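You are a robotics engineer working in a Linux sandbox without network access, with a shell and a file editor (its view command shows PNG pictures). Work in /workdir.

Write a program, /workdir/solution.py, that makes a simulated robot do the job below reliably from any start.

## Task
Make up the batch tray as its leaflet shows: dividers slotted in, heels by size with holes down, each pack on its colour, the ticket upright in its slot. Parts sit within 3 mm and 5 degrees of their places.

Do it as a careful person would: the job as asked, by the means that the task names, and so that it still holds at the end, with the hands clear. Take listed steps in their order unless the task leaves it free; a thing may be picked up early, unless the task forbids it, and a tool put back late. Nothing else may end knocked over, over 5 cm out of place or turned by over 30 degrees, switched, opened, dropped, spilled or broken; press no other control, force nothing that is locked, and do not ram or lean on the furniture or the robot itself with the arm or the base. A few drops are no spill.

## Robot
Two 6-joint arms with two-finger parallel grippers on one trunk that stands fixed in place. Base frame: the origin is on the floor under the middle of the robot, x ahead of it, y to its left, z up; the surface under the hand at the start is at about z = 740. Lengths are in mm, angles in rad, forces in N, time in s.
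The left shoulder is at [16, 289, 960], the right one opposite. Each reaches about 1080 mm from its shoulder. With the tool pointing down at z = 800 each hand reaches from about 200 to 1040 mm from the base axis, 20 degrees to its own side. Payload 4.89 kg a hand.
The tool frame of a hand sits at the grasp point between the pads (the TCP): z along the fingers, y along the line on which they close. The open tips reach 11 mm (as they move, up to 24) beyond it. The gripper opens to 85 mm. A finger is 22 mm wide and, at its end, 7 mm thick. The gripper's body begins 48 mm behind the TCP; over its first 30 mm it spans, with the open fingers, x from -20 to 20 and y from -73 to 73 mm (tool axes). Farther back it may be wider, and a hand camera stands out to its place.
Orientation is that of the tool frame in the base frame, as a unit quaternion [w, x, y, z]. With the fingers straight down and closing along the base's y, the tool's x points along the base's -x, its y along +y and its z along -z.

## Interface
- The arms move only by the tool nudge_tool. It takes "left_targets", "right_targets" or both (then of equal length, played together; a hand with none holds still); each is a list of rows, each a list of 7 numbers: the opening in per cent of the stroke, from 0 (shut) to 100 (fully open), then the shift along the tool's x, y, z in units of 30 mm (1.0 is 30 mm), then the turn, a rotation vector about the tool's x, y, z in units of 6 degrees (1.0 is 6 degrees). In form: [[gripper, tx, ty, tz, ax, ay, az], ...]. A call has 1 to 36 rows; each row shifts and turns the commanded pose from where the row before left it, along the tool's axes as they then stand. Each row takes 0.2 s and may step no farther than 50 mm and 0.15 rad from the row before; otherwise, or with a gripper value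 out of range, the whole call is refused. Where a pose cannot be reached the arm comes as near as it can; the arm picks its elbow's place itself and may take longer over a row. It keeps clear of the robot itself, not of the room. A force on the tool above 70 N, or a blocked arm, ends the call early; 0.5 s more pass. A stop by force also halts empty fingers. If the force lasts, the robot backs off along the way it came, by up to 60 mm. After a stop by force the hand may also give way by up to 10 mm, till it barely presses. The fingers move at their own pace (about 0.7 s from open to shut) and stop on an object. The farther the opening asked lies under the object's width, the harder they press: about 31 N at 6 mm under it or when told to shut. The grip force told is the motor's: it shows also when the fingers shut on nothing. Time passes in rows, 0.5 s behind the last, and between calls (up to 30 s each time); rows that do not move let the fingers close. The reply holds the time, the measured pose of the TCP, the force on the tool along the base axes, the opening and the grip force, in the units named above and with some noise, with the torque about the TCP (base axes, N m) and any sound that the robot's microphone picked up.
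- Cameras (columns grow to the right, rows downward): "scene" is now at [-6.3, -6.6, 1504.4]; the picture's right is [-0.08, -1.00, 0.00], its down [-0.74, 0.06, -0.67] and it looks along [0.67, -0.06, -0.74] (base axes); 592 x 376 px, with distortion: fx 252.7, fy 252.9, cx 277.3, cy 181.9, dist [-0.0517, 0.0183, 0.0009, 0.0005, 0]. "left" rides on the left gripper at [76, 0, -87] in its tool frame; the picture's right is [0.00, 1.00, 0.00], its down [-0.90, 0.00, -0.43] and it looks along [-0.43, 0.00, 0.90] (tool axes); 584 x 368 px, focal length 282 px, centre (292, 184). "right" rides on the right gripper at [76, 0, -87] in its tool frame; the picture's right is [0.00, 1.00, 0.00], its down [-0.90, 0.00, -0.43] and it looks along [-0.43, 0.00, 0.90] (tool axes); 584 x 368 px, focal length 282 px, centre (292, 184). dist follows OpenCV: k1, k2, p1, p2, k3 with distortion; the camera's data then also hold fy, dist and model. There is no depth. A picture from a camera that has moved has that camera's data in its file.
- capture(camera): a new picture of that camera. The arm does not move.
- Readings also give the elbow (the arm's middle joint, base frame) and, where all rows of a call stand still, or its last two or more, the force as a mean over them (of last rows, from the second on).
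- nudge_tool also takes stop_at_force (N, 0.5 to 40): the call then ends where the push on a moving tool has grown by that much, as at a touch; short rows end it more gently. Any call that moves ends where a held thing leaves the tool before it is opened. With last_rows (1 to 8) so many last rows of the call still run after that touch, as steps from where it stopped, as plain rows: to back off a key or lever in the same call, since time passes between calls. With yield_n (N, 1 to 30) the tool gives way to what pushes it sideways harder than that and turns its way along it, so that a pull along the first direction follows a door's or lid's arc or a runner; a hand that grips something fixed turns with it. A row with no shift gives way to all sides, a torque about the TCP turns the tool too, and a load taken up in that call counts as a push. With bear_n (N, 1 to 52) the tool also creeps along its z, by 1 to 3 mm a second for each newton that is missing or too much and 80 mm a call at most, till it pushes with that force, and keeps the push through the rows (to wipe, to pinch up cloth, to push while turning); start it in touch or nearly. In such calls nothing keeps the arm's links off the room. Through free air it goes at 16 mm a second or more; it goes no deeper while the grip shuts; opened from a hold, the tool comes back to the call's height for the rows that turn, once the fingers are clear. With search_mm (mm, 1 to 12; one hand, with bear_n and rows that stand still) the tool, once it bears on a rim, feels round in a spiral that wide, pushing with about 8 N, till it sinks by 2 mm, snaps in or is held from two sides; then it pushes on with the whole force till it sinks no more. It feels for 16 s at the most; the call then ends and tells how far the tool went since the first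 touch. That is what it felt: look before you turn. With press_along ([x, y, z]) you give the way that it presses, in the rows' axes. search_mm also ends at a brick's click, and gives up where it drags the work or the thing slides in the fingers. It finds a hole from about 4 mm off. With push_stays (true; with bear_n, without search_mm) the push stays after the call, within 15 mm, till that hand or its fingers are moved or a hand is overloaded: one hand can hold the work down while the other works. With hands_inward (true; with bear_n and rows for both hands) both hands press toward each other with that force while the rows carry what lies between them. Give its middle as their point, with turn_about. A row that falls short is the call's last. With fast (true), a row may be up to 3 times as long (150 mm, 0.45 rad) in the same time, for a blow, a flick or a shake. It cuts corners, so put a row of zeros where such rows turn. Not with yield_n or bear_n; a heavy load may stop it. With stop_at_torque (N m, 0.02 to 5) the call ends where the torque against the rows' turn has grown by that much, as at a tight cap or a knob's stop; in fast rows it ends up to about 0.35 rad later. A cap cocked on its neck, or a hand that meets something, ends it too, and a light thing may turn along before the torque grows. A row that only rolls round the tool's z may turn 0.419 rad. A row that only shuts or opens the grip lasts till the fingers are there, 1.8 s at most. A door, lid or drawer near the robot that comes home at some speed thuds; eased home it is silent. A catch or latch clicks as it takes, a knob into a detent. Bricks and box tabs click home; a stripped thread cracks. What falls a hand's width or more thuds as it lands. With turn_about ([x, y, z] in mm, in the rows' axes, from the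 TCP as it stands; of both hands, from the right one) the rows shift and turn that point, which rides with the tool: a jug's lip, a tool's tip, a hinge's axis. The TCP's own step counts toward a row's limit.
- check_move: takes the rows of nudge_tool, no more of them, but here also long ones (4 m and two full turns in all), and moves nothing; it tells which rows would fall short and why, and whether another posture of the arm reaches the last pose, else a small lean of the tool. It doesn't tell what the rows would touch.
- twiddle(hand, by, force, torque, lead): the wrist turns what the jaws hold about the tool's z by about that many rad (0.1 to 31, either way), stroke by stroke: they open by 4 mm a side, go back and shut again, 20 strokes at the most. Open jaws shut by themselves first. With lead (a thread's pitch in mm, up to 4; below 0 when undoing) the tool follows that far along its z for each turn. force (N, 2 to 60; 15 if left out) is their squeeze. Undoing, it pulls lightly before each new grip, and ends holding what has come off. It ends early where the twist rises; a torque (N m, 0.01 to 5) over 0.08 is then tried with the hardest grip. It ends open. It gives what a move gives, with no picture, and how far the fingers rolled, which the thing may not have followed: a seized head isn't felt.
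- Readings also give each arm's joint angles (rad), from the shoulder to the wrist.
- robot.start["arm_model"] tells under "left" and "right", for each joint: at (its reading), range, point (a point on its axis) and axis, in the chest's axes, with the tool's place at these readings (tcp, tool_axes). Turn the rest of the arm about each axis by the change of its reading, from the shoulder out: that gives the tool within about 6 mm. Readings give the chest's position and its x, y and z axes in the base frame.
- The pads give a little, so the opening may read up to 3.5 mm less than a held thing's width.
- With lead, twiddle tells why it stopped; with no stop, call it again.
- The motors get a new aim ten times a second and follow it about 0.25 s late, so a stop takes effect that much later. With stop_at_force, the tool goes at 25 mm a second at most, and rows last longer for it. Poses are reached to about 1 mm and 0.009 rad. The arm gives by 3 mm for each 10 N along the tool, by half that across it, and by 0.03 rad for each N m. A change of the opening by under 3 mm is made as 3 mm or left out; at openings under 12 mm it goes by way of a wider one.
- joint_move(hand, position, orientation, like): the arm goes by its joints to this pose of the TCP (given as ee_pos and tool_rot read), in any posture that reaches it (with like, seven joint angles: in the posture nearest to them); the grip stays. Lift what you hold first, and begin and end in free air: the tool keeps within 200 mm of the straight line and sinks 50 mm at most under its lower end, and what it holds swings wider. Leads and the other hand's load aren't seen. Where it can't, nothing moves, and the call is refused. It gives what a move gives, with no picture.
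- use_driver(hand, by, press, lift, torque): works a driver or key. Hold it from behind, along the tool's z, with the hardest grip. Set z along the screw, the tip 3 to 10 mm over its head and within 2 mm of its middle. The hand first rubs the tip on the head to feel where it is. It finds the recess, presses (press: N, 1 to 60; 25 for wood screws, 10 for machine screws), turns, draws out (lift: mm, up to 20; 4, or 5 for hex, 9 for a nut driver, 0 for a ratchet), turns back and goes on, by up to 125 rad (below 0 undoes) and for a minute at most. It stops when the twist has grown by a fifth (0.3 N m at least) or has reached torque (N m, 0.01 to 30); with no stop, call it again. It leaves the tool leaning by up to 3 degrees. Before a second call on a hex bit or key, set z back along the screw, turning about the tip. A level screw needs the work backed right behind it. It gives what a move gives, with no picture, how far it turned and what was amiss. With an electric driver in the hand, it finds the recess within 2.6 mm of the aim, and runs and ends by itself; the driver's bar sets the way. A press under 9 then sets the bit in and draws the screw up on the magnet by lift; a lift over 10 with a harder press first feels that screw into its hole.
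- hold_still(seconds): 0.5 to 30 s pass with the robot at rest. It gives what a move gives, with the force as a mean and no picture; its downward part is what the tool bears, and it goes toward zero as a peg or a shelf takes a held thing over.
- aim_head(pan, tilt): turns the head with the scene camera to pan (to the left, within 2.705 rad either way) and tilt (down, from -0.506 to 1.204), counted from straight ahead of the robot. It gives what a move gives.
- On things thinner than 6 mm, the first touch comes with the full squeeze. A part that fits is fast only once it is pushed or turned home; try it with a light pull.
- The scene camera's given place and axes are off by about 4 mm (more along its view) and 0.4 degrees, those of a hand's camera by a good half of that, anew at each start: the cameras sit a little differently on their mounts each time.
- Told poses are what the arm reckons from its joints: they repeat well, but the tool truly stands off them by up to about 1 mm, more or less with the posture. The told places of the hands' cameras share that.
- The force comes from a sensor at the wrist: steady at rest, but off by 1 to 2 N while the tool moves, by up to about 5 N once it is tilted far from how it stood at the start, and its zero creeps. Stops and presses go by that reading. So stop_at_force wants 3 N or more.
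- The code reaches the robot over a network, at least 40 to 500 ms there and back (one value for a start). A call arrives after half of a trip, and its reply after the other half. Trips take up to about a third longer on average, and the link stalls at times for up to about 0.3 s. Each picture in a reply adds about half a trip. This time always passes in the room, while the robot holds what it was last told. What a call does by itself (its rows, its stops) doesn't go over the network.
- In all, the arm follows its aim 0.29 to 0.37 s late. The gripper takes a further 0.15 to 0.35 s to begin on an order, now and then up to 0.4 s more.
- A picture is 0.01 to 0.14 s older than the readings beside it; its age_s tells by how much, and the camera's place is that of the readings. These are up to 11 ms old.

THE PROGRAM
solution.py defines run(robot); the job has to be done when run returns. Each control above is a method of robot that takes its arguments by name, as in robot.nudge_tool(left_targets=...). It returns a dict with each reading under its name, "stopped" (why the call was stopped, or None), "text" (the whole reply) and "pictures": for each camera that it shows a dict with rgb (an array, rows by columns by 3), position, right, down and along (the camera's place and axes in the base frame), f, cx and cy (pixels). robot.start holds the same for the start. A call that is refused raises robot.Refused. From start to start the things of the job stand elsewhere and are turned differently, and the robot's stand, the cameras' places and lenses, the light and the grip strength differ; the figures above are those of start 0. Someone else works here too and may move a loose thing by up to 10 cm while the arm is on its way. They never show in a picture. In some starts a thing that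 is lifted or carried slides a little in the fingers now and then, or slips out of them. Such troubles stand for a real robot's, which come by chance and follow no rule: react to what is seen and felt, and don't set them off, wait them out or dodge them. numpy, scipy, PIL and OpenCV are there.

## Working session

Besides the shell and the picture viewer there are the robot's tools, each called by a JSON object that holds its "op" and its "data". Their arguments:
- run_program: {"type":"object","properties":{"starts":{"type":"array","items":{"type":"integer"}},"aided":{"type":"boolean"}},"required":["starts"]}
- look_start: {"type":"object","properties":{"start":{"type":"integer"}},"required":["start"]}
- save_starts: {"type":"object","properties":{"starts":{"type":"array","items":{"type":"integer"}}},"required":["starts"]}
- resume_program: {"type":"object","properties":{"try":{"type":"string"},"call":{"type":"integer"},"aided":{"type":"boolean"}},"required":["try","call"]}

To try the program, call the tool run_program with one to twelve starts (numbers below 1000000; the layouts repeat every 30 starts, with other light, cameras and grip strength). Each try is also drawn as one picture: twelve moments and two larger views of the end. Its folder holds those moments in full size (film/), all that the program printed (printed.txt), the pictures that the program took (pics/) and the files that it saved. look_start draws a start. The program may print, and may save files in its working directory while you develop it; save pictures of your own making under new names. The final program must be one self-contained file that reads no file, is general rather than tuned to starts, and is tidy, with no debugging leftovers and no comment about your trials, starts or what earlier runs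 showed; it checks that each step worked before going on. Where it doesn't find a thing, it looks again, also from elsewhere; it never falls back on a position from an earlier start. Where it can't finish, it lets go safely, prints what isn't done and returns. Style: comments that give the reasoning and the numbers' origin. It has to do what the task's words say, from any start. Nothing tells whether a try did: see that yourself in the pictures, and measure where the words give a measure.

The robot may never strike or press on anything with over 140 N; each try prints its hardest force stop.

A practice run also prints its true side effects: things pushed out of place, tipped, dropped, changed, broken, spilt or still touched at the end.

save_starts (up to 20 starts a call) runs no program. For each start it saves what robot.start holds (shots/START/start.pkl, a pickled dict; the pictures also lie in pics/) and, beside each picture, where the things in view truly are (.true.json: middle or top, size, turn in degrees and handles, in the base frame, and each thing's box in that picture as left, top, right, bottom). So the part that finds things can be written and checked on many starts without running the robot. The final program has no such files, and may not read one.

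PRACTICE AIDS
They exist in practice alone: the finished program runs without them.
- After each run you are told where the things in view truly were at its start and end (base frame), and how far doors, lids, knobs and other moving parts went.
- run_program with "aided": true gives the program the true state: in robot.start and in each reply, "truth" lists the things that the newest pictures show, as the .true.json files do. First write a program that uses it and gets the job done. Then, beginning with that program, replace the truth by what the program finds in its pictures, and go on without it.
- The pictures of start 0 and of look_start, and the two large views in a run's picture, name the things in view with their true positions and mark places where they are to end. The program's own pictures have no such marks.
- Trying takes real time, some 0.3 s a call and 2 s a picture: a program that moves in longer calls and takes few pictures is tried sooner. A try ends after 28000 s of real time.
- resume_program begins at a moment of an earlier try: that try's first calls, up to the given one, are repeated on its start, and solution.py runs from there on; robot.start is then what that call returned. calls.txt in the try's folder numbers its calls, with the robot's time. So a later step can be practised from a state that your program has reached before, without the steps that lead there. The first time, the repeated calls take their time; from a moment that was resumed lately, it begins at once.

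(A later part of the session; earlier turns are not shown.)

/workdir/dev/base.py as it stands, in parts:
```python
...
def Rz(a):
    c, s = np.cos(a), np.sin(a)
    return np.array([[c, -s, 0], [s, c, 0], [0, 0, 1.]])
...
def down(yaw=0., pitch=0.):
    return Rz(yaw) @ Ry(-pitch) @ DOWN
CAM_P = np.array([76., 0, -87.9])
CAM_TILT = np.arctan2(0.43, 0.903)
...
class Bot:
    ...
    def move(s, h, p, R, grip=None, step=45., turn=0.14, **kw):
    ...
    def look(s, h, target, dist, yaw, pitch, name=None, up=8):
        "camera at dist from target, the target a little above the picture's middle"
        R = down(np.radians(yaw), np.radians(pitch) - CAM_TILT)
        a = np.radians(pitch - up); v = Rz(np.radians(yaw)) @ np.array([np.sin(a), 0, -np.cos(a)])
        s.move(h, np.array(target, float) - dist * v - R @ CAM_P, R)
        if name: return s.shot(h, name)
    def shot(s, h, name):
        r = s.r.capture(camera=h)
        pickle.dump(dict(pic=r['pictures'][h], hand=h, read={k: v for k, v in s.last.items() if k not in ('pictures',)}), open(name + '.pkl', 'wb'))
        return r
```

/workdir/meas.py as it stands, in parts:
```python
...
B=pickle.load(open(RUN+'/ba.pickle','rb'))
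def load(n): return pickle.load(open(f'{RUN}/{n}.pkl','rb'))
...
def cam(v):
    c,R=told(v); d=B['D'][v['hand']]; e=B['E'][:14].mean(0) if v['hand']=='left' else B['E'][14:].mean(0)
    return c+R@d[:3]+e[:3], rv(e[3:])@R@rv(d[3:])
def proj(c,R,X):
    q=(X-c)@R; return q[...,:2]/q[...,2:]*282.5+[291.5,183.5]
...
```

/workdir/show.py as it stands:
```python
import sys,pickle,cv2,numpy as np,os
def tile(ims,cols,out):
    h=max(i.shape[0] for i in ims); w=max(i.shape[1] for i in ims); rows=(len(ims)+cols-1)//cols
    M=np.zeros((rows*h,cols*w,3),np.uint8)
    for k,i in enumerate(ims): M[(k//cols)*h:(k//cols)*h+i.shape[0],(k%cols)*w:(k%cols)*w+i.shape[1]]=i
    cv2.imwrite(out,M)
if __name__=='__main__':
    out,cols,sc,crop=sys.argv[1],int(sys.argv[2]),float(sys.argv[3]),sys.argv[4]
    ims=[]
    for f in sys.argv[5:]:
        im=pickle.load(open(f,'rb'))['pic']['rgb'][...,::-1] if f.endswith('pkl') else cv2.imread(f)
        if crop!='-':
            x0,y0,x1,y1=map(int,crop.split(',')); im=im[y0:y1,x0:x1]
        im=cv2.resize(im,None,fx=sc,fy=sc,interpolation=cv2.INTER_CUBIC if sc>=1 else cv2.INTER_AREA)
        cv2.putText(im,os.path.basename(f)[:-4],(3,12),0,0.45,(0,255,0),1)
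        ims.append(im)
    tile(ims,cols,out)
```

View /workdir/v/a.png

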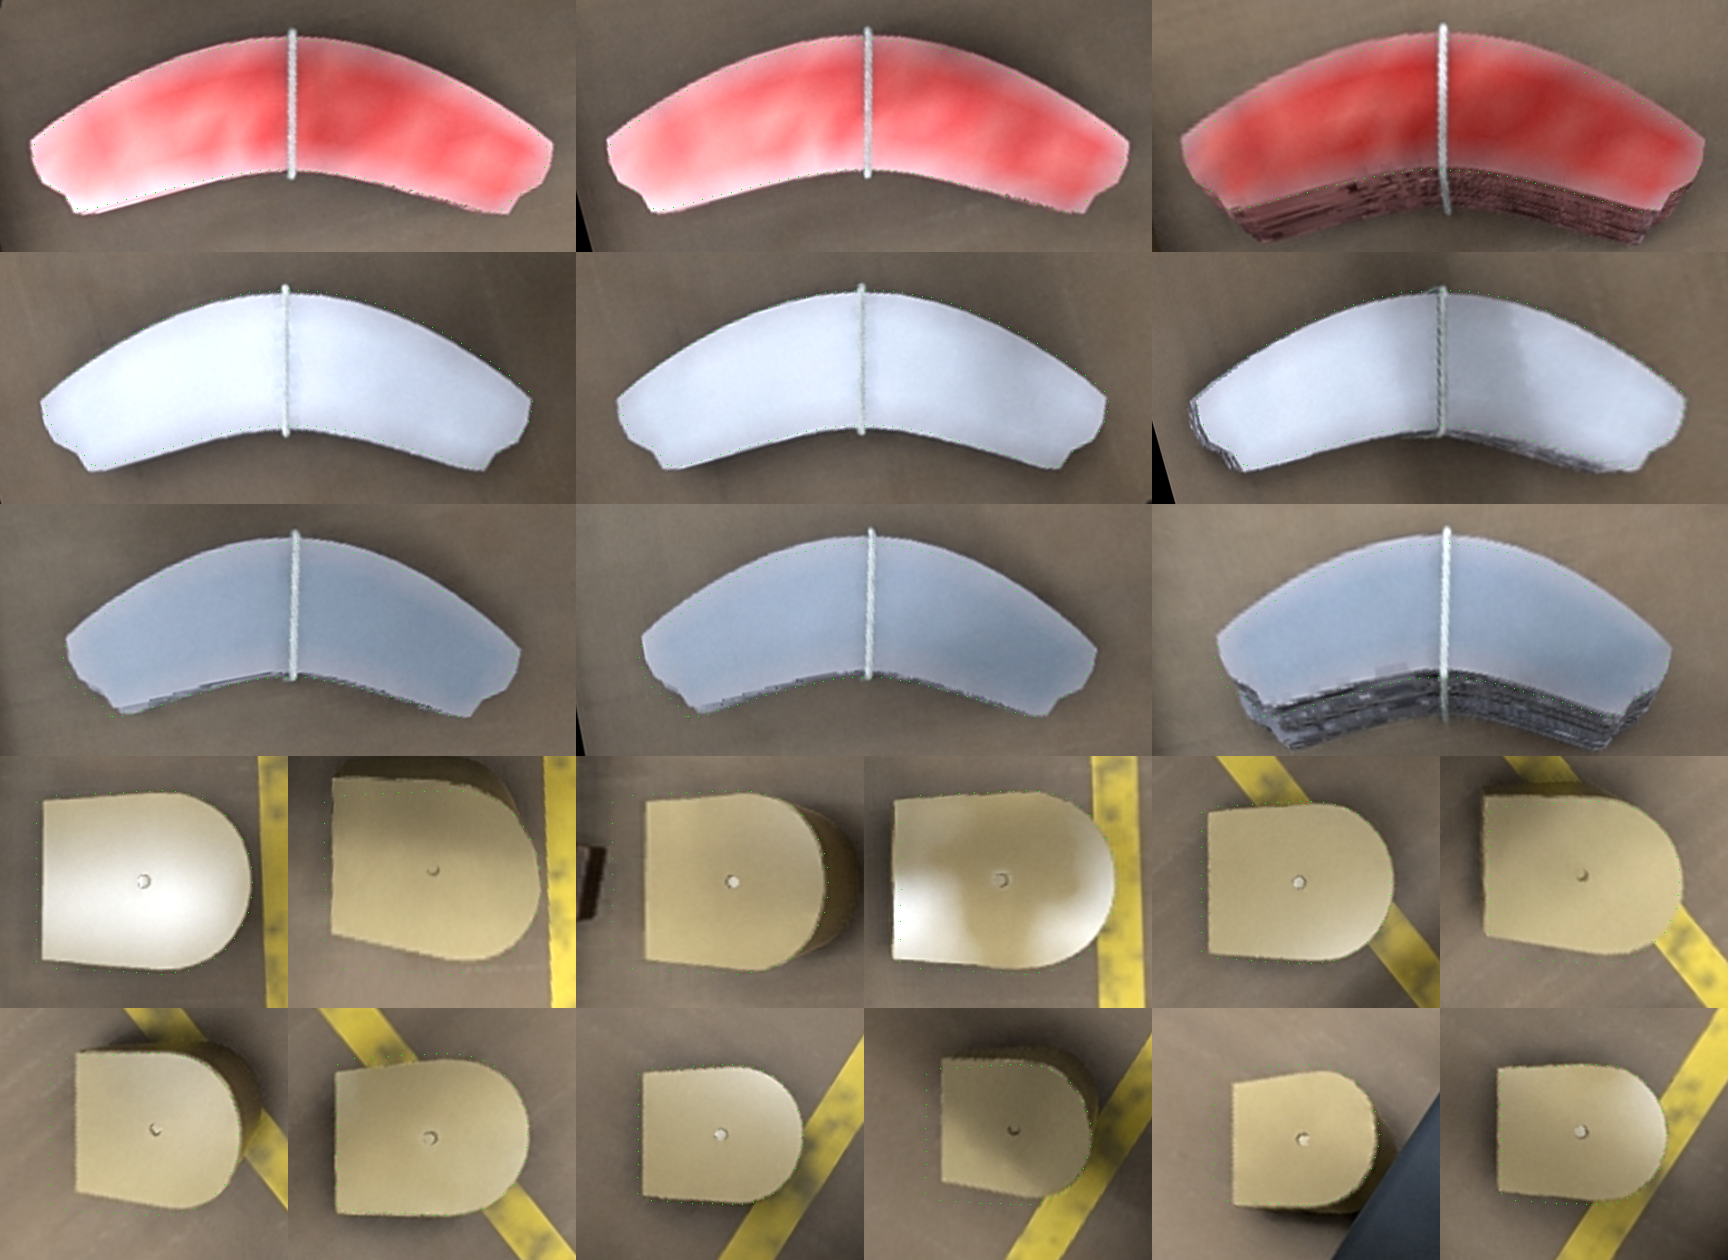

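```bash
cd /workdir; cat > m4.py <<'EOF'
from meas import *
from scipy.optimize import least_squares
SH=pickle.load(open('shapes.pickle','rb'))
T=load('rack_0')['read']['truth']
def heel(L,W,wf,xm,n=60):
    # straight flat end, straight flanks, elliptic back
    a=np.linspace(-np.pi/2,np.pi/2,n//2); arc=np.stack([xm+(L/2-xm)*np.cos(a),W/2*np.sin(a)],1)
    s=np.linspace(.08,.92,n//6)[:,None]
    return np.vstack([arc,(1-s)*arc[-1]+s*[-L/2,wf/2],(1-s)*[-L/2,wf/2]+s*[-L/2,-wf/2],(1-s)*[-L/2,-wf/2]+s*arc[0]])
def nrm(P):
    d=np.roll(P,-1,0)-np.roll(P,1,0); d=np.stack([d[:,1],-d[:,0]],1); return d/np.linalg.norm(d,axis=1)[:,None]
# print shape
for k,L,W in(('L',60,51),('M',53,45),('S',46,39)):
    Q=SH[k]
    def r(x):
        P=heel(*x,n=1200); d=np.linalg.norm(Q[:,None]-P[None],axis=2).min(1); return d[np.linalg.norm(abs(Q)-[L/2,W/2-2],axis=1)*(Q[:,0]<0)+9*(Q[:,0]>=0)>5]
    s=least_squares(r,[L,W,W-3.5,3.],diff_step=1e-3); print(k,'print',s.x,abs(s.fun).max())
ims=[]
for k,nm,L,W,H in(('L','large',60,51,22),('M','medium',53,45,19),('S','small',46,39,16)):
    t=[t for t in T if nm in t['name'] and t['centre'][1]>0][0]
    V=[load(f'heel_{nm[0]}_{n}') for n in range(4)]
    def pts(x):
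        P=heel(*x[3:7]); z=740+x[7]+x[8]*P[:,0]+x[9]*(P[:,0]/30)**2
        return np.c_[P,z]@Rz(x[2]).T+[x[0],x[1],0]
    x=np.array([*t['centre'][:2],np.radians(t['yaw']),L,W,W-3.5,3,H-4,.12,0])
    for rng in(7,4,2,1.5):
        obs=[]
        for v in V:
            uv=proj(*cam(v),pts(x)); n=nrm(uv); n*=np.sign(((uv-uv.mean(0))*n).sum()); tt=np.arange(-rng-1,rng+1.01,.1)
            q=(uv[:,None]+tt[None,:,None]*n[:,None]).astype(np.float32); I=cv2.remap(cv2.GaussianBlur(v['pic']['rgb'].astype(np.float32),(0,0),.7),q[...,0],q[...,1],cv2.INTER_CUBIC)
            R=(I[:,:-10]-I[:,10:]).max(2); obs.append((uv+n*tt[5:-5][R.argmax(1)][:,None],n))
        s=least_squares(lambda x:np.concatenate([((proj(*cam(v),pts(x))-o)*n).sum(1) for v,(o,n) in zip(V,obs)]),x,loss='cauchy',f_scale=.5); x=s.x
    print(k,x[:2],np.degrees(x[2]),'L W wf xm',x[3:7],'zmid',x[7],'slope',round(x[8],3),'curv',x[9],'res',np.median(abs(s.fun)))
    for v in V:
        im=cv2.resize((v['pic']['rgb'][...,::-1]*1.5).clip(0,255).astype(np.uint8),None,fx=3,fy=3,interpolation=cv2.INTER_CUBIC)
        for p in proj(*cam(v),pts(x)): cv2.circle(im,tuple(np.round(p*3+1).astype(int).tolist()),1,(0,255,0),-1)
        P=heel(*x[3:7])*.85
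        for p in proj(*cam(v),np.c_[P,P[:,0]*0+740]@Rz(x[2]).T+[x[0],x[1],0]): cv2.circle(im,tuple(np.round(p*3+1).astype(int).tolist()),1,(0,0,255),-1)
        ims.append(im[270:600,680:1080])
tile(ims,4,'v/a.png')
EOF
python3 m4.py
```

```text
L print [60.1  51.38 47.09  4.27] 1.2993417109655148
M print [53.01 45.32 41.57  4.31] 1.0688052628564846
S print [45.98 39.26 35.99  3.61] 0.9932430154482497
L [600.63 345.87] 87.46424480985068 L W wf xm [59.31 50.53 46.94  5.99] zmid 16.97713489105399 slope 0.159 curv 0.3210601356389252 res 0.324203306752496
M [517.41 378.43] 51.334231858464165 L W wf xm [52.56 44.24 41.68  5.94] zmid 14.996800007009739 slope 0.159 curv -0.5332498386765746 res 0.21987507656457783
S [734.06 363.09] 123.00303386046191 L W wf xm [45.37 38.5  35.92  4.04] zmid 12.204743458625513 slope 0.154 curv 0.39938918252009015 res 0.25076966228466024
```

View /workdir/v/a.png

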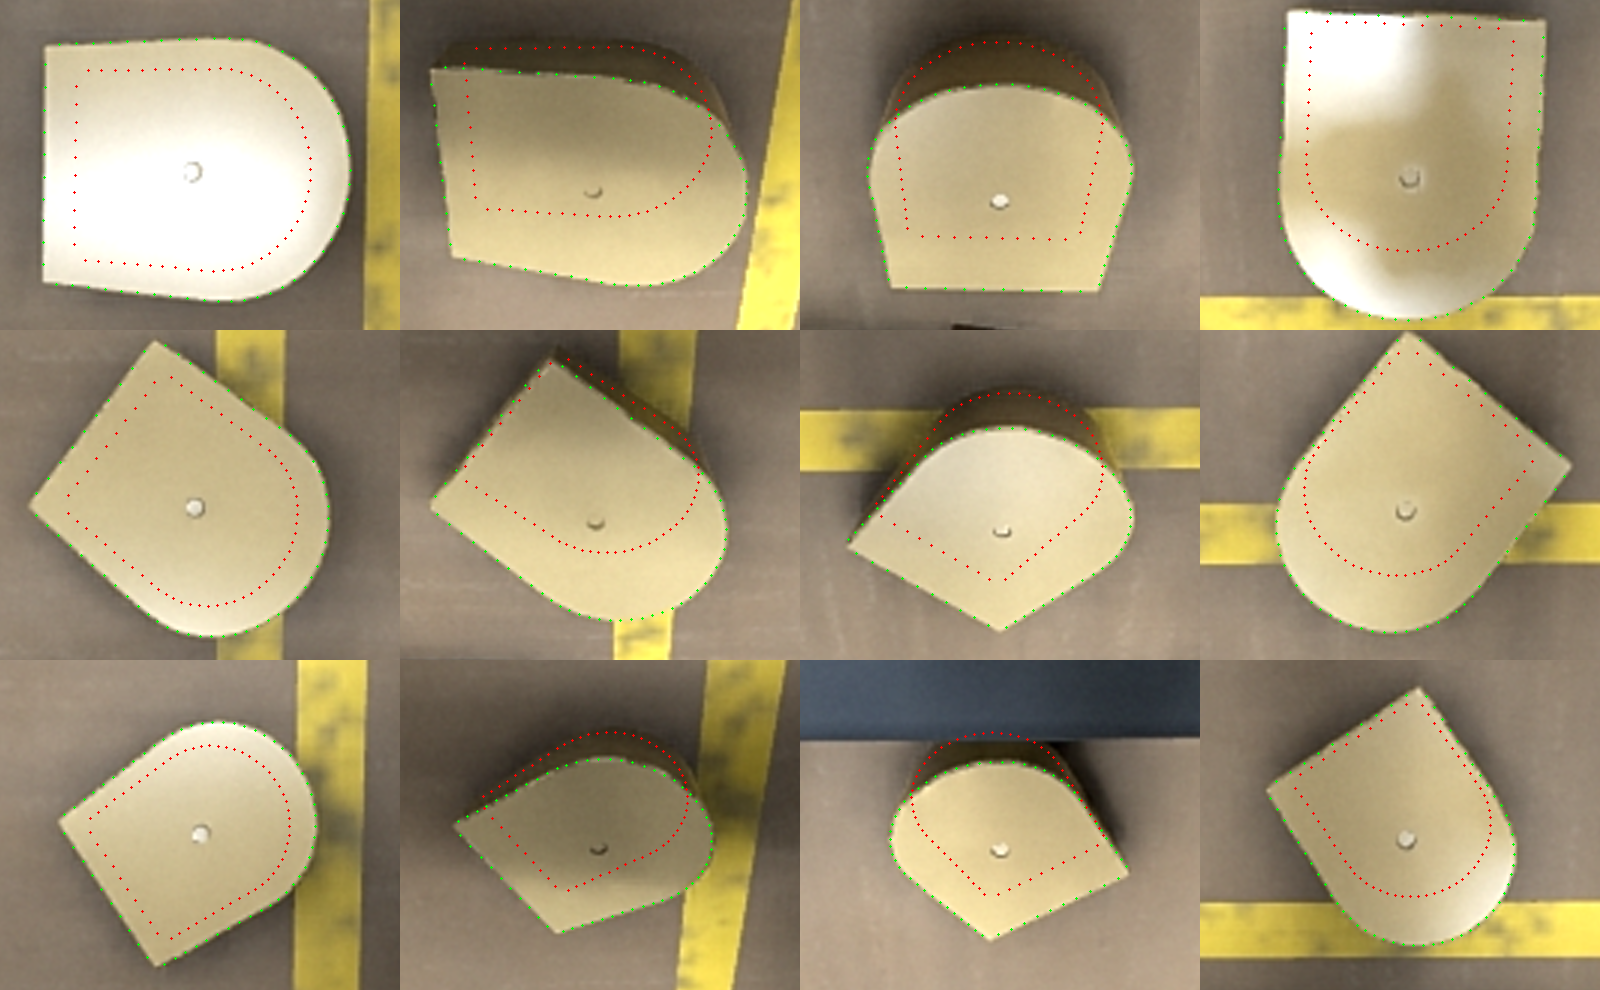

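```bash
cd /workdir; cat > m5.py <<'EOF'
from meas import *
SH=pickle.load(open('shapes.pickle','rb'))
ref=B['ref']; S=3.; g=ref[...,:2].mean(2).astype(np.float32); Rr=Rz(-0.0028)[:2,:2]
def fmt(P): return '['+', '.join(f'({x:.1f}, {y:.1f})' for x,y in P)+']'
for k,y in (('L',78),('M',0),('S',-78)):
    gx,gy=np.meshgrid(np.arange(-15,15,.05),np.arange(-15,15,.05)); acc=0
    for x in(-119,-37):
        X=(np.stack([gx+x,gy+y],-1)@Rr+[-.58,-2.62]+[175,140])*S
        acc=acc+cv2.remap(g,X[...,0].astype(np.float32),X[...,1].astype(np.float32),cv2.INTER_CUBIC)
    th=(np.percentile(acc,3)+np.percentile(acc,70))/2
    C=max(cv2.findContours((acc<th).astype(np.uint8),cv2.RETR_EXTERNAL,cv2.CHAIN_APPROX_NONE)[0],key=len)
    P=cv2.approxPolyDP(C,6 if k=='S' else 13,True)[:,0]*.05-15; print(k,len(P),fmt(P))
from scipy.spatial import cKDTree
for k in('red','white','grey'):
    Q=SH[k]; c=(Q[:,0].max()+Q[:,0].min())/2; Q=Q-[c,0]; M=Q*[-1,1]
    Q=(Q+M[cKDTree(M).query(Q)[1]])/2
    H=Q[Q[:,0]>=-.2]; i=np.argmax(np.linalg.norm(np.roll(H,-1,0)-H,axis=1)); H=np.roll(H,-i-1,0)
    P=cv2.approxPolyDP((H*100).astype(np.int32),22,False)[:,0]/100; print(k,round(c,2),len(P),fmt(P))
EOF
python3 m5.py
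cat > dev/e4.py <<'EOF'
def both(b, tg):
    rows = {h: b.rows(h, [t]) for h, t in tg.items()}
    n = max(map(len, rows.values()))
    for h, r in rows.items(): r += [[r[-1][0], 0, 0, 0, 0, 0, 0]] * (n - len(r))
    b.last = b.r.nudge_tool(**{h + '_targets': r for h, r in rows.items()})
def campose(c, yaw, pitch):
    R = down(np.radians(yaw), np.radians(pitch) - CAM_TILT)
    return np.array(c, float) - R @ CAM_P, R
def run(robot):
    b = Bot(robot)
    for k, (x, pitch) in enumerate([(740, 27), (560, 12)]):
        both(b, {h: campose([x, y, 1170], 0, pitch) for h, y in (('left', 290), ('right', -290))})
        for h in ('left', 'right'): b.shot(h, f'survey_{h}_{k}')
    T = b.last['truth']; g = lambda n: [t for t in T if n in t['name']]
    c = np.array(g('tray')[0]['centre']); c[2] = 746
    for h, o, sg in (('right', 'left', 1), ('left', 'right', -1)):
        b.move(o, [450, 520 * sg, 1100], down())
        for k, (yaw, pitch) in enumerate([(80 * sg, 30), (0, 35), (-80 * sg, 15)]):
            b.look(h, c, 270, yaw, pitch, f'cal_{h}_{k}', up=10)
EOF
cat dev/base.py dev/e4.py | sed "s/        print(h, 'to'.*/        if np.linalg.norm(q - p) > 3: print('short', h, p, q)/" > solution.py
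```

```text
L 7 [(8.7, -11.2), (-7.8, -11.1), (-7.6, 11.5), (-3.6, 10.9), (-3.4, -7.3), (8.3, -7.8), (9.1, -8.8)]
M 13 [(-9.7, -9.1), (-9.6, 9.7), (-4.5, 9.2), (-0.2, -4.0), (4.3, 9.4), (9.5, 9.4), (9.2, -9.2), (6.4, -8.7), (6.0, 4.7), (1.2, -8.8), (-0.8, -9.3), (-6.3, 4.9), (-6.8, -8.9)]
S 42 [(-6.3, -10.2), (-9.0, -7.8), (-9.8, -5.9), (-9.6, -5.3), (-6.0, -4.8), (-4.8, -6.5), (-3.3, -7.6), (0.9, -8.1), (3.9, -7.3), (5.0, -5.9), (5.2, -4.6), (4.5, -3.1), (2.9, -2.1), (-4.2, -0.3), (-7.5, 1.5), (-8.6, 3.2), (-8.9, 4.7), (-8.8, 6.9), (-8.2, 8.5), (-5.5, 10.7), (-1.9, 11.6), (3.7, 11.3), (6.4, 10.2), (8.3, 7.7), (8.2, 6.3), (4.9, 5.9), (2.6, 8.2), (-1.2, 8.7), (-3.8, 7.8), (-4.6, 6.8), (-4.8, 5.4), (-4.2, 4.2), (-2.9, 3.2), (4.4, 1.4), (7.7, -0.3), (8.6, -1.4), (9.3, -3.4), (9.4, -5.6), (8.6, -7.9), (6.0, -10.2), (2.9, -11.2), (-2.8, -11.2)]
red 0.45 21 [(-0.2, 24.2), (7.8, 23.8), (19.9, 21.8), (30.2, 18.7), (39.0, 15.2), (54.9, 6.8), (67.0, -1.1), (70.4, -4.0), (71.2, -5.4), (71.5, -7.1), (70.9, -10.8), (68.8, -14.8), (67.1, -16.4), (62.9, -19.0), (59.6, -22.5), (57.4, -23.3), (51.7, -22.4), (30.4, -16.6), (19.8, -14.1), (6.2, -12.2), (0.0, -12.1)]
white 0.15 21 [(-0.2, 24.5), (9.5, 24.1), (19.9, 22.1), (29.6, 18.8), (37.3, 15.5), (45.6, 11.1), (55.3, 5.0), (63.2, -0.8), (67.2, -4.3), (67.7, -5.7), (66.9, -10.9), (64.4, -15.7), (63.2, -16.8), (58.1, -19.6), (55.5, -23.3), (53.8, -24.3), (49.2, -23.9), (27.9, -17.6), (18.3, -15.1), (7.0, -13.1), (0.0, -13.0)]
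grey 0.12 21 [(0.0, 24.1), (9.7, 23.5), (18.1, 21.7), (27.5, 18.6), (34.9, 15.1), (43.6, 10.1), (51.6, 4.5), (59.0, -1.4), (62.3, -4.8), (62.8, -6.4), (61.9, -11.3), (59.3, -15.8), (57.8, -17.0), (53.1, -19.4), (50.1, -23.2), (48.3, -24.0), (45.0, -23.7), (29.0, -18.6), (16.4, -15.1), (5.1, -13.1), (-0.2, -13.0)]
```

{"op": "run_program", "data": {"starts": [11,19,24,17,9,22], "aided": true}}

```text
start 11: the program ran to its end; ended at 36 s after 20 calls; force stops 0; side effects: none; picture: runs/007_start11/film.png
truly, at the start (base frame, mm): wooden batch tray middle [644.0, 65.0, 754.0], turned -90.0 degrees; small bare heel middle [518.0, -321.0, 748.0], turned -115.0 degrees; small bare heel middle [807.0, 414.0, 748.0], turned 22.0 degrees; banded pack of grey covers middle [553.0, -193.0, 751.0], turned 38.0 degrees; medium bare heel middle [573.0, 463.0, 749.0], turned 12.0 degrees; medium bare heel middle [524.0, -418.0, 749.0], turned -53.0 degrees; banded pack of white covers middle [870.0, -255.0, 751.0], turned 103.0 degrees; large bare heel middle [807.0, -398.0, 751.0], turned 40.0 degrees; large bare heel middle [666.0, 448.0, 751.0], turned 40.0 degrees; banded pack of red covers middle [713.0, -210.0, 751.0], turned -77.0 degrees; long divider middle [655.0, 350.0, 757.0], turned 0.0 degrees; short divider middle [655.0, 290.0, 757.0], turned 0.0 degrees; long divider middle [655.0, 320.0, 757.0], turned 0.0 degrees; short divider middle [655.0, 260.0, 757.0], turned 0.0 degrees; yellow batch ticket middle [826.0, 112.0, 775.0], turned -74.0 degrees; divider rack middle [655.0, 305.0, 747.0], turned -90.0 degrees
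truly, at the end (base frame, mm): wooden batch tray middle [644.0, 65.0, 754.0], turned -90.0 degrees; small bare heel middle [518.0, -321.0, 748.0], turned -115.0 degrees; small bare heel middle [807.0, 414.0, 748.0], turned 22.0 degrees; banded pack of grey covers middle [553.0, -193.0, 751.0], turned 38.0 degrees; medium bare heel middle [573.0, 463.0, 749.0], turned 12.0 degrees; medium bare heel middle [524.0, -418.0, 749.0], turned -53.0 degrees; banded pack of white covers middle [870.0, -255.0, 751.0], turned 103.0 degrees; large bare heel middle [807.0, -398.0, 751.0], turned 40.0 degrees; large bare heel middle [666.0, 448.0, 751.0], turned 40.0 degrees; banded pack of red covers middle [713.0, -210.0, 751.0], turned -77.0 degrees; long divider middle [655.0, 350.0, 757.0], turned 0.0 degrees; short divider middle [655.0, 290.0, 757.0], turned 0.0 degrees; long divider middle [655.0, 320.0, 757.0], turned 0.0 degrees; short divider middle [655.0, 260.0, 757.0], turned 0.0 degrees; yellow batch ticket middle [826.0, 112.0, 775.0], turned -74.0 degrees; ticket stand middle [825.0, 112.0, 751.0], turned -74.0 degrees

start 19: the program ran to its end; ended at 34 s after 20 calls; force stops 0; side effects: none; picture: runs/007_start19/film.png
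truly, at the start (base frame, mm): wooden batch tray middle [778.0, 46.0, 754.0], turned -100.0 degrees; small bare heel middle [684.0, -342.0, 748.0], turned 15.0 degrees; small bare heel middle [1005.0, 426.0, 748.0], turned 47.0 degrees; banded pack of grey covers middle [753.0, -228.0, 751.0], turned -8.0 degrees; medium bare heel middle [676.0, 467.0, 749.0], turned -99.0 degrees; medium bare heel middle [824.0, -322.0, 749.0], turned 74.0 degrees; banded pack of white covers middle [989.0, -33.0, 751.0], turned -94.0 degrees; large bare heel middle [898.0, -210.0, 751.0], turned 66.0 degrees; large bare heel middle [756.0, 439.0, 751.0], turned -157.0 degrees; banded pack of red covers middle [959.0, -346.0, 751.0], turned 7.0 degrees; long divider middle [805.0, 350.0, 757.0], turned 0.0 degrees; short divider middle [805.0, 290.0, 757.0], turned 0.0 degrees; long divider middle [805.0, 320.0, 757.0], turned 0.0 degrees; short divider middle [805.0, 260.0, 757.0], turned 0.0 degrees; yellow batch ticket middle [992.0, 174.0, 775.0], turned -100.0 degrees; feed plate middle [760.0, -510.0, 761.0], turned 0.0 degrees
truly, at the end (base frame, mm): wooden batch tray middle [778.0, 46.0, 754.0], turned -100.0 degrees; small bare heel middle [684.0, -342.0, 748.0], turned 15.0 degrees; banded pack of grey covers middle [753.0, -228.0, 751.0], turned -8.0 degrees; medium bare heel middle [824.0, -322.0, 749.0], turned 74.0 degrees; banded pack of white covers middle [989.0, -33.0, 751.0], turned -94.0 degrees; large bare heel middle [898.0, -210.0, 751.0], turned 66.0 degrees; banded pack of red covers middle [959.0, -346.0, 751.0], turned 7.0 degrees; long divider middle [805.0, 350.0, 757.0], turned 0.0 degrees; short divider middle [805.0, 290.0, 757.0], turned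 0.0 degrees; long divider middle [805.0, 320.0, 757.0], turned 0.0 degrees; short divider middle [805.0, 260.0, 757.0], turned 0.0 degrees; yellow batch ticket middle [992.0, 174.0, 775.0], turned -100.0 degrees; divider rack middle [805.0, 305.0, 747.0], turned -90.0 degrees; ticket stand middle [991.0, 174.0, 751.0], turned -100.0 degrees; batch leaflet middle [1174.0, 11.0, 873.0], turned -90.0 degrees; star nut middle [663.0, -650.0, 749.0], turned -90.0 degrees

start 24: the program ran to its end; ended at 34 s after 20 calls; force stops 0; side effects: none; picture: runs/007_start24/film.png
truly, at the start (base frame, mm): wooden batch tray middle [760.0, 48.0, 754.0], turned 100.0 degrees; small bare heel middle [725.0, -421.0, 748.0], turned 123.0 degrees; small bare heel middle [843.0, 404.0, 748.0], turned -24.0 degrees; banded pack of grey covers middle [684.0, -273.0, 751.0], turned 122.0 degrees; medium bare heel middle [740.0, 560.0, 749.0], turned 59.0 degrees; medium bare heel middle [808.0, -427.0, 749.0], turned 157.0 degrees; banded pack of white covers middle [939.0, -273.0, 751.0], turned -130.0 degrees; large bare heel middle [940.0, -399.0, 751.0], turned -59.0 degrees; large bare heel middle [766.0, 462.0, 751.0], turned 7.0 degrees; banded pack of red covers middle [801.0, -243.0, 751.0], turned -74.0 degrees; long divider middle [805.0, 350.0, 757.0], turned 0.0 degrees; short divider middle [805.0, 290.0, 757.0], turned 0.0 degrees; long divider middle [805.0, 320.0, 757.0], turned 0.0 degrees; short divider middle [805.0, 260.0, 757.0], turned 0.0 degrees; yellow batch ticket middle [989.0, 202.0, 775.0], turned -90.0 degrees; feed plate middle [760.0, -510.0, 761.0], turned 0.0 degrees
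truly, at the end (base frame, mm): wooden batch tray middle [760.0, 48.0, 754.0], turned 100.0 degrees; small bare heel middle [725.0, -421.0, 748.0], turned 123.0 degrees; small bare heel middle [843.0, 404.0, 748.0], turned -24.0 degrees; banded pack of grey covers middle [684.0, -273.0, 751.0], turned 122.0 degrees; medium bare heel middle [808.0, -427.0, 749.0], turned 157.0 degrees; banded pack of white covers middle [939.0, -273.0, 751.0], turned -130.0 degrees; large bare heel middle [940.0, -399.0, 751.0], turned -59.0 degrees; banded pack of red covers middle [801.0, -243.0, 751.0], turned -74.0 degrees; long divider middle [805.0, 350.0, 757.0], turned 0.0 degrees; short divider middle [805.0, 290.0, 757.0], turned 0.0 degrees; long divider middle [805.0, 320.0, 757.0], turned 0.0 degrees; short divider middle [805.0, 260.0, 757.0], turned 0.0 degrees; yellow batch ticket middle [989.0, 202.0, 775.0], turned -90.0 degrees; divider rack middle [805.0, 305.0, 747.0], turned -90.0 degrees; ticket stand middle [989.0, 202.0, 751.0], turned -90.0 degrees; batch leaflet middle [1149.0, 71.0, 873.0], turned -92.0 degrees

start 17: the program ran to its end; ended at 33 s after 20 calls; force stops 0; side effects: none; picture: runs/007_start17/film.png
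truly, at the start (base frame, mm): wooden batch tray middle [673.0, 78.0, 754.0], turned 1.0 degrees; small bare heel middle [639.0, -435.0, 748.0], turned 94.0 degrees; small bare heel middle [876.0, 414.0, 748.0], turned -65.0 degrees; banded pack of grey covers middle [570.0, -260.0, 751.0], turned -19.0 degrees; medium bare heel middle [542.0, 484.0, 749.0], turned 146.0 degrees; medium bare heel middle [693.0, -363.0, 749.0], turned 23.0 degrees; banded pack of white covers middle [905.0, -179.0, 751.0], turned -163.0 degrees; large bare heel middle [864.0, -314.0, 751.0], turned -72.0 degrees; large bare heel middle [669.0, 478.0, 751.0], turned -141.0 degrees; banded pack of red covers middle [704.0, -154.0, 751.0], turned -74.0 degrees; long divider middle [688.0, 341.0, 757.0], turned -2.0 degrees; short divider middle [686.0, 281.0, 757.0], turned -2.0 degrees; long divider middle [687.0, 311.0, 757.0], turned -2.0 degrees; short divider middle [686.0, 251.0, 757.0], turned -2.0 degrees; yellow batch ticket middle [880.0, 140.0, 775.0], turned -90.0 degrees; divider rack middle [687.0, 296.0, 747.0], turned -92.0 degrees
truly, at the end (base frame, mm): wooden batch tray middle [673.0, 78.0, 754.0], turned 1.0 degrees; small bare heel middle [639.0, -435.0, 748.0], turned 94.0 degrees; small bare heel middle [876.0, 414.0, 748.0], turned -65.0 degrees; banded pack of grey covers middle [570.0, -260.0, 751.0], turned -19.0 degrees; medium bare heel middle [542.0, 484.0, 749.0], turned 146.0 degrees; medium bare heel middle [693.0, -363.0, 749.0], turned 23.0 degrees; banded pack of white covers middle [905.0, -179.0, 751.0], turned -163.0 degrees; large bare heel middle [864.0, -314.0, 751.0], turned -72.0 degrees; large bare heel middle [669.0, 478.0, 751.0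], turned -141.0 degrees; banded pack of red covers middle [704.0, -154.0, 751.0], turned -74.0 degrees; long divider middle [688.0, 341.0, 757.0], turned -2.0 degrees; short divider middle [686.0, 281.0, 757.0], turned -2.0 degrees; long divider middle [687.0, 311.0, 757.0], turned -2.0 degrees; short divider middle [686.0, 251.0, 757.0], turned -2.0 degrees; yellow batch ticket middle [880.0, 140.0, 775.0], turned -90.0 degrees; divider rack middle [687.0, 296.0, 747.0], turned -92.0 degrees

start 9: the program ran to its end; ended at 41 s after 20 calls; force stops 0; side effects: none; picture: runs/007_start9/film.png
truly, at the start (base frame, mm): wooden batch tray middle [757.0, 40.0, 754.0], turned -90.0 degrees; small bare heel middle [664.0, -380.0, 748.0], turned -4.0 degrees; small bare heel middle [905.0, 465.0, 748.0], turned -172.0 degrees; banded pack of grey covers middle [582.0, 93.0, 751.0], turned -88.0 degrees; medium bare heel middle [663.0, 529.0, 749.0], turned 180.0 degrees; medium bare heel middle [856.0, -337.0, 749.0], turned 87.0 degrees; banded pack of white covers middle [988.0, -287.0, 751.0], turned -166.0 degrees; large bare heel middle [783.0, -339.0, 751.0], turned 101.0 degrees; large bare heel middle [670.0, 353.0, 751.0], turned -6.0 degrees; banded pack of red covers middle [786.0, -214.0, 751.0], turned 7.0 degrees; long divider middle [880.0, 353.0, 757.0], turned -6.0 degrees; short divider middle [874.0, 293.0, 757.0], turned -6.0 degrees; long divider middle [877.0, 323.0, 757.0], turned -6.0 degrees; short divider middle [871.0, 264.0, 757.0], turned -6.0 degrees; yellow batch ticket middle [954.0, 37.0, 775.0], turned -92.0 degrees; feed plate middle [710.0, -510.0, 761.0], turned 0.0 degrees
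truly, at the end (base frame, mm): wooden batch tray middle [757.0, 40.0, 754.0], turned -90.0 degrees; small bare heel middle [664.0, -380.0, 748.0], turned -4.0 degrees; banded pack of grey covers middle [582.0, 93.0, 751.0], turned -88.0 degrees; medium bare heel middle [856.0, -337.0, 749.0], turned 87.0 degrees; banded pack of white covers middle [988.0, -287.0, 751.0], turned -166.0 degrees; large bare heel middle [783.0, -339.0, 751.0], turned 101.0 degrees; large bare heel middle [670.0, 353.0, 751.0], turned -6.0 degrees; banded pack of red covers middle [786.0, -214.0, 751.0], turned 7.0 degrees; long divider middle [880.0, 353.0, 757.0], turned -6.0 degrees; short divider middle [874.0, 293.0, 757.0], turned -6.0 degrees; long divider middle [877.0, 323.0, 757.0], turned -6.0 degrees; short divider middle [871.0, 264.0, 757.0], turned -6.0 degrees; yellow batch ticket middle [954.0, 37.0, 775.0], turned -92.0 degrees; ticket stand middle [954.0, 37.0, 751.0], turned -92.0 degrees; divider rack middle [876.0, 308.0, 747.0], turned -96.0 degrees; batch leaflet middle [1111.0, 20.0, 873.0], turned -90.0 degrees

start 22: the program ran to its end; ended at 32 s after 20 calls; force stops 0; side effects: none; picture: runs/007_start22/film.png
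truly, at the start (base frame, mm): wooden batch tray middle [792.0, 47.0, 754.0], turned -88.0 degrees; small bare heel middle [699.0, -421.0, 748.0], turned 104.0 degrees; small bare heel middle [1066.0, 359.0, 748.0], turned 143.0 degrees; banded pack of grey covers middle [687.0, -223.0, 751.0], turned -66.0 degrees; medium bare heel middle [669.0, 476.0, 749.0], turned -168.0 degrees; medium bare heel middle [768.0, -403.0, 749.0], turned 93.0 degrees; banded pack of white covers middle [953.0, -184.0, 751.0], turned -12.0 degrees; large bare heel middle [978.0, -305.0, 751.0], turned -128.0 degrees; large bare heel middle [874.0, 435.0, 751.0], turned 52.0 degrees; banded pack of red covers middle [810.0, -225.0, 751.0], turned -101.0 degrees; long divider middle [799.0, 345.0, 757.0], turned 2.0 degrees; short divider middle [800.0, 285.0, 757.0], turned 2.0 degrees; long divider middle [799.0, 315.0, 757.0], turned 2.0 degrees; short divider middle [801.0, 255.0, 757.0], turned 2.0 degrees; yellow batch ticket middle [995.0, 68.0, 775.0], turned -100.0 degrees; feed plate middle [760.0, -510.0, 761.0], turned 0.0 degrees
truly, at the end (base frame, mm): wooden batch tray middle [792.0, 47.0, 754.0], turned -88.0 degrees; small bare heel middle [699.0, -421.0, 748.0], turned 104.0 degrees; small bare heel middle [1066.0, 359.0, 748.0], turned 143.0 degrees; banded pack of grey covers middle [687.0, -223.0, 751.0], turned -66.0 degrees; medium bare heel middle [768.0, -403.0, 749.0], turned 93.0 degrees; banded pack of white covers middle [953.0, -184.0, 751.0], turned -12.0 degrees; large bare heel middle [978.0, -305.0, 751.0], turned -128.0 degrees; banded pack of red covers middle [810.0, -225.0, 751.0], turned -101.0 degrees; long divider middle [799.0, 345.0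, 757.0], turned 2.0 degrees; short divider middle [800.0, 285.0, 757.0], turned 2.0 degrees; long divider middle [799.0, 315.0, 757.0], turned 2.0 degrees; short divider middle [801.0, 255.0, 757.0], turned 2.0 degrees; yellow batch ticket middle [995.0, 68.0, 775.0], turned -100.0 degrees; ticket stand middle [995.0, 68.0, 751.0], turned -100.0 degrees; divider rack middle [800.0, 300.0, 747.0], turned -88.0 degrees; batch leaflet middle [1164.0, 29.0, 873.0], turned -90.0 degrees
```

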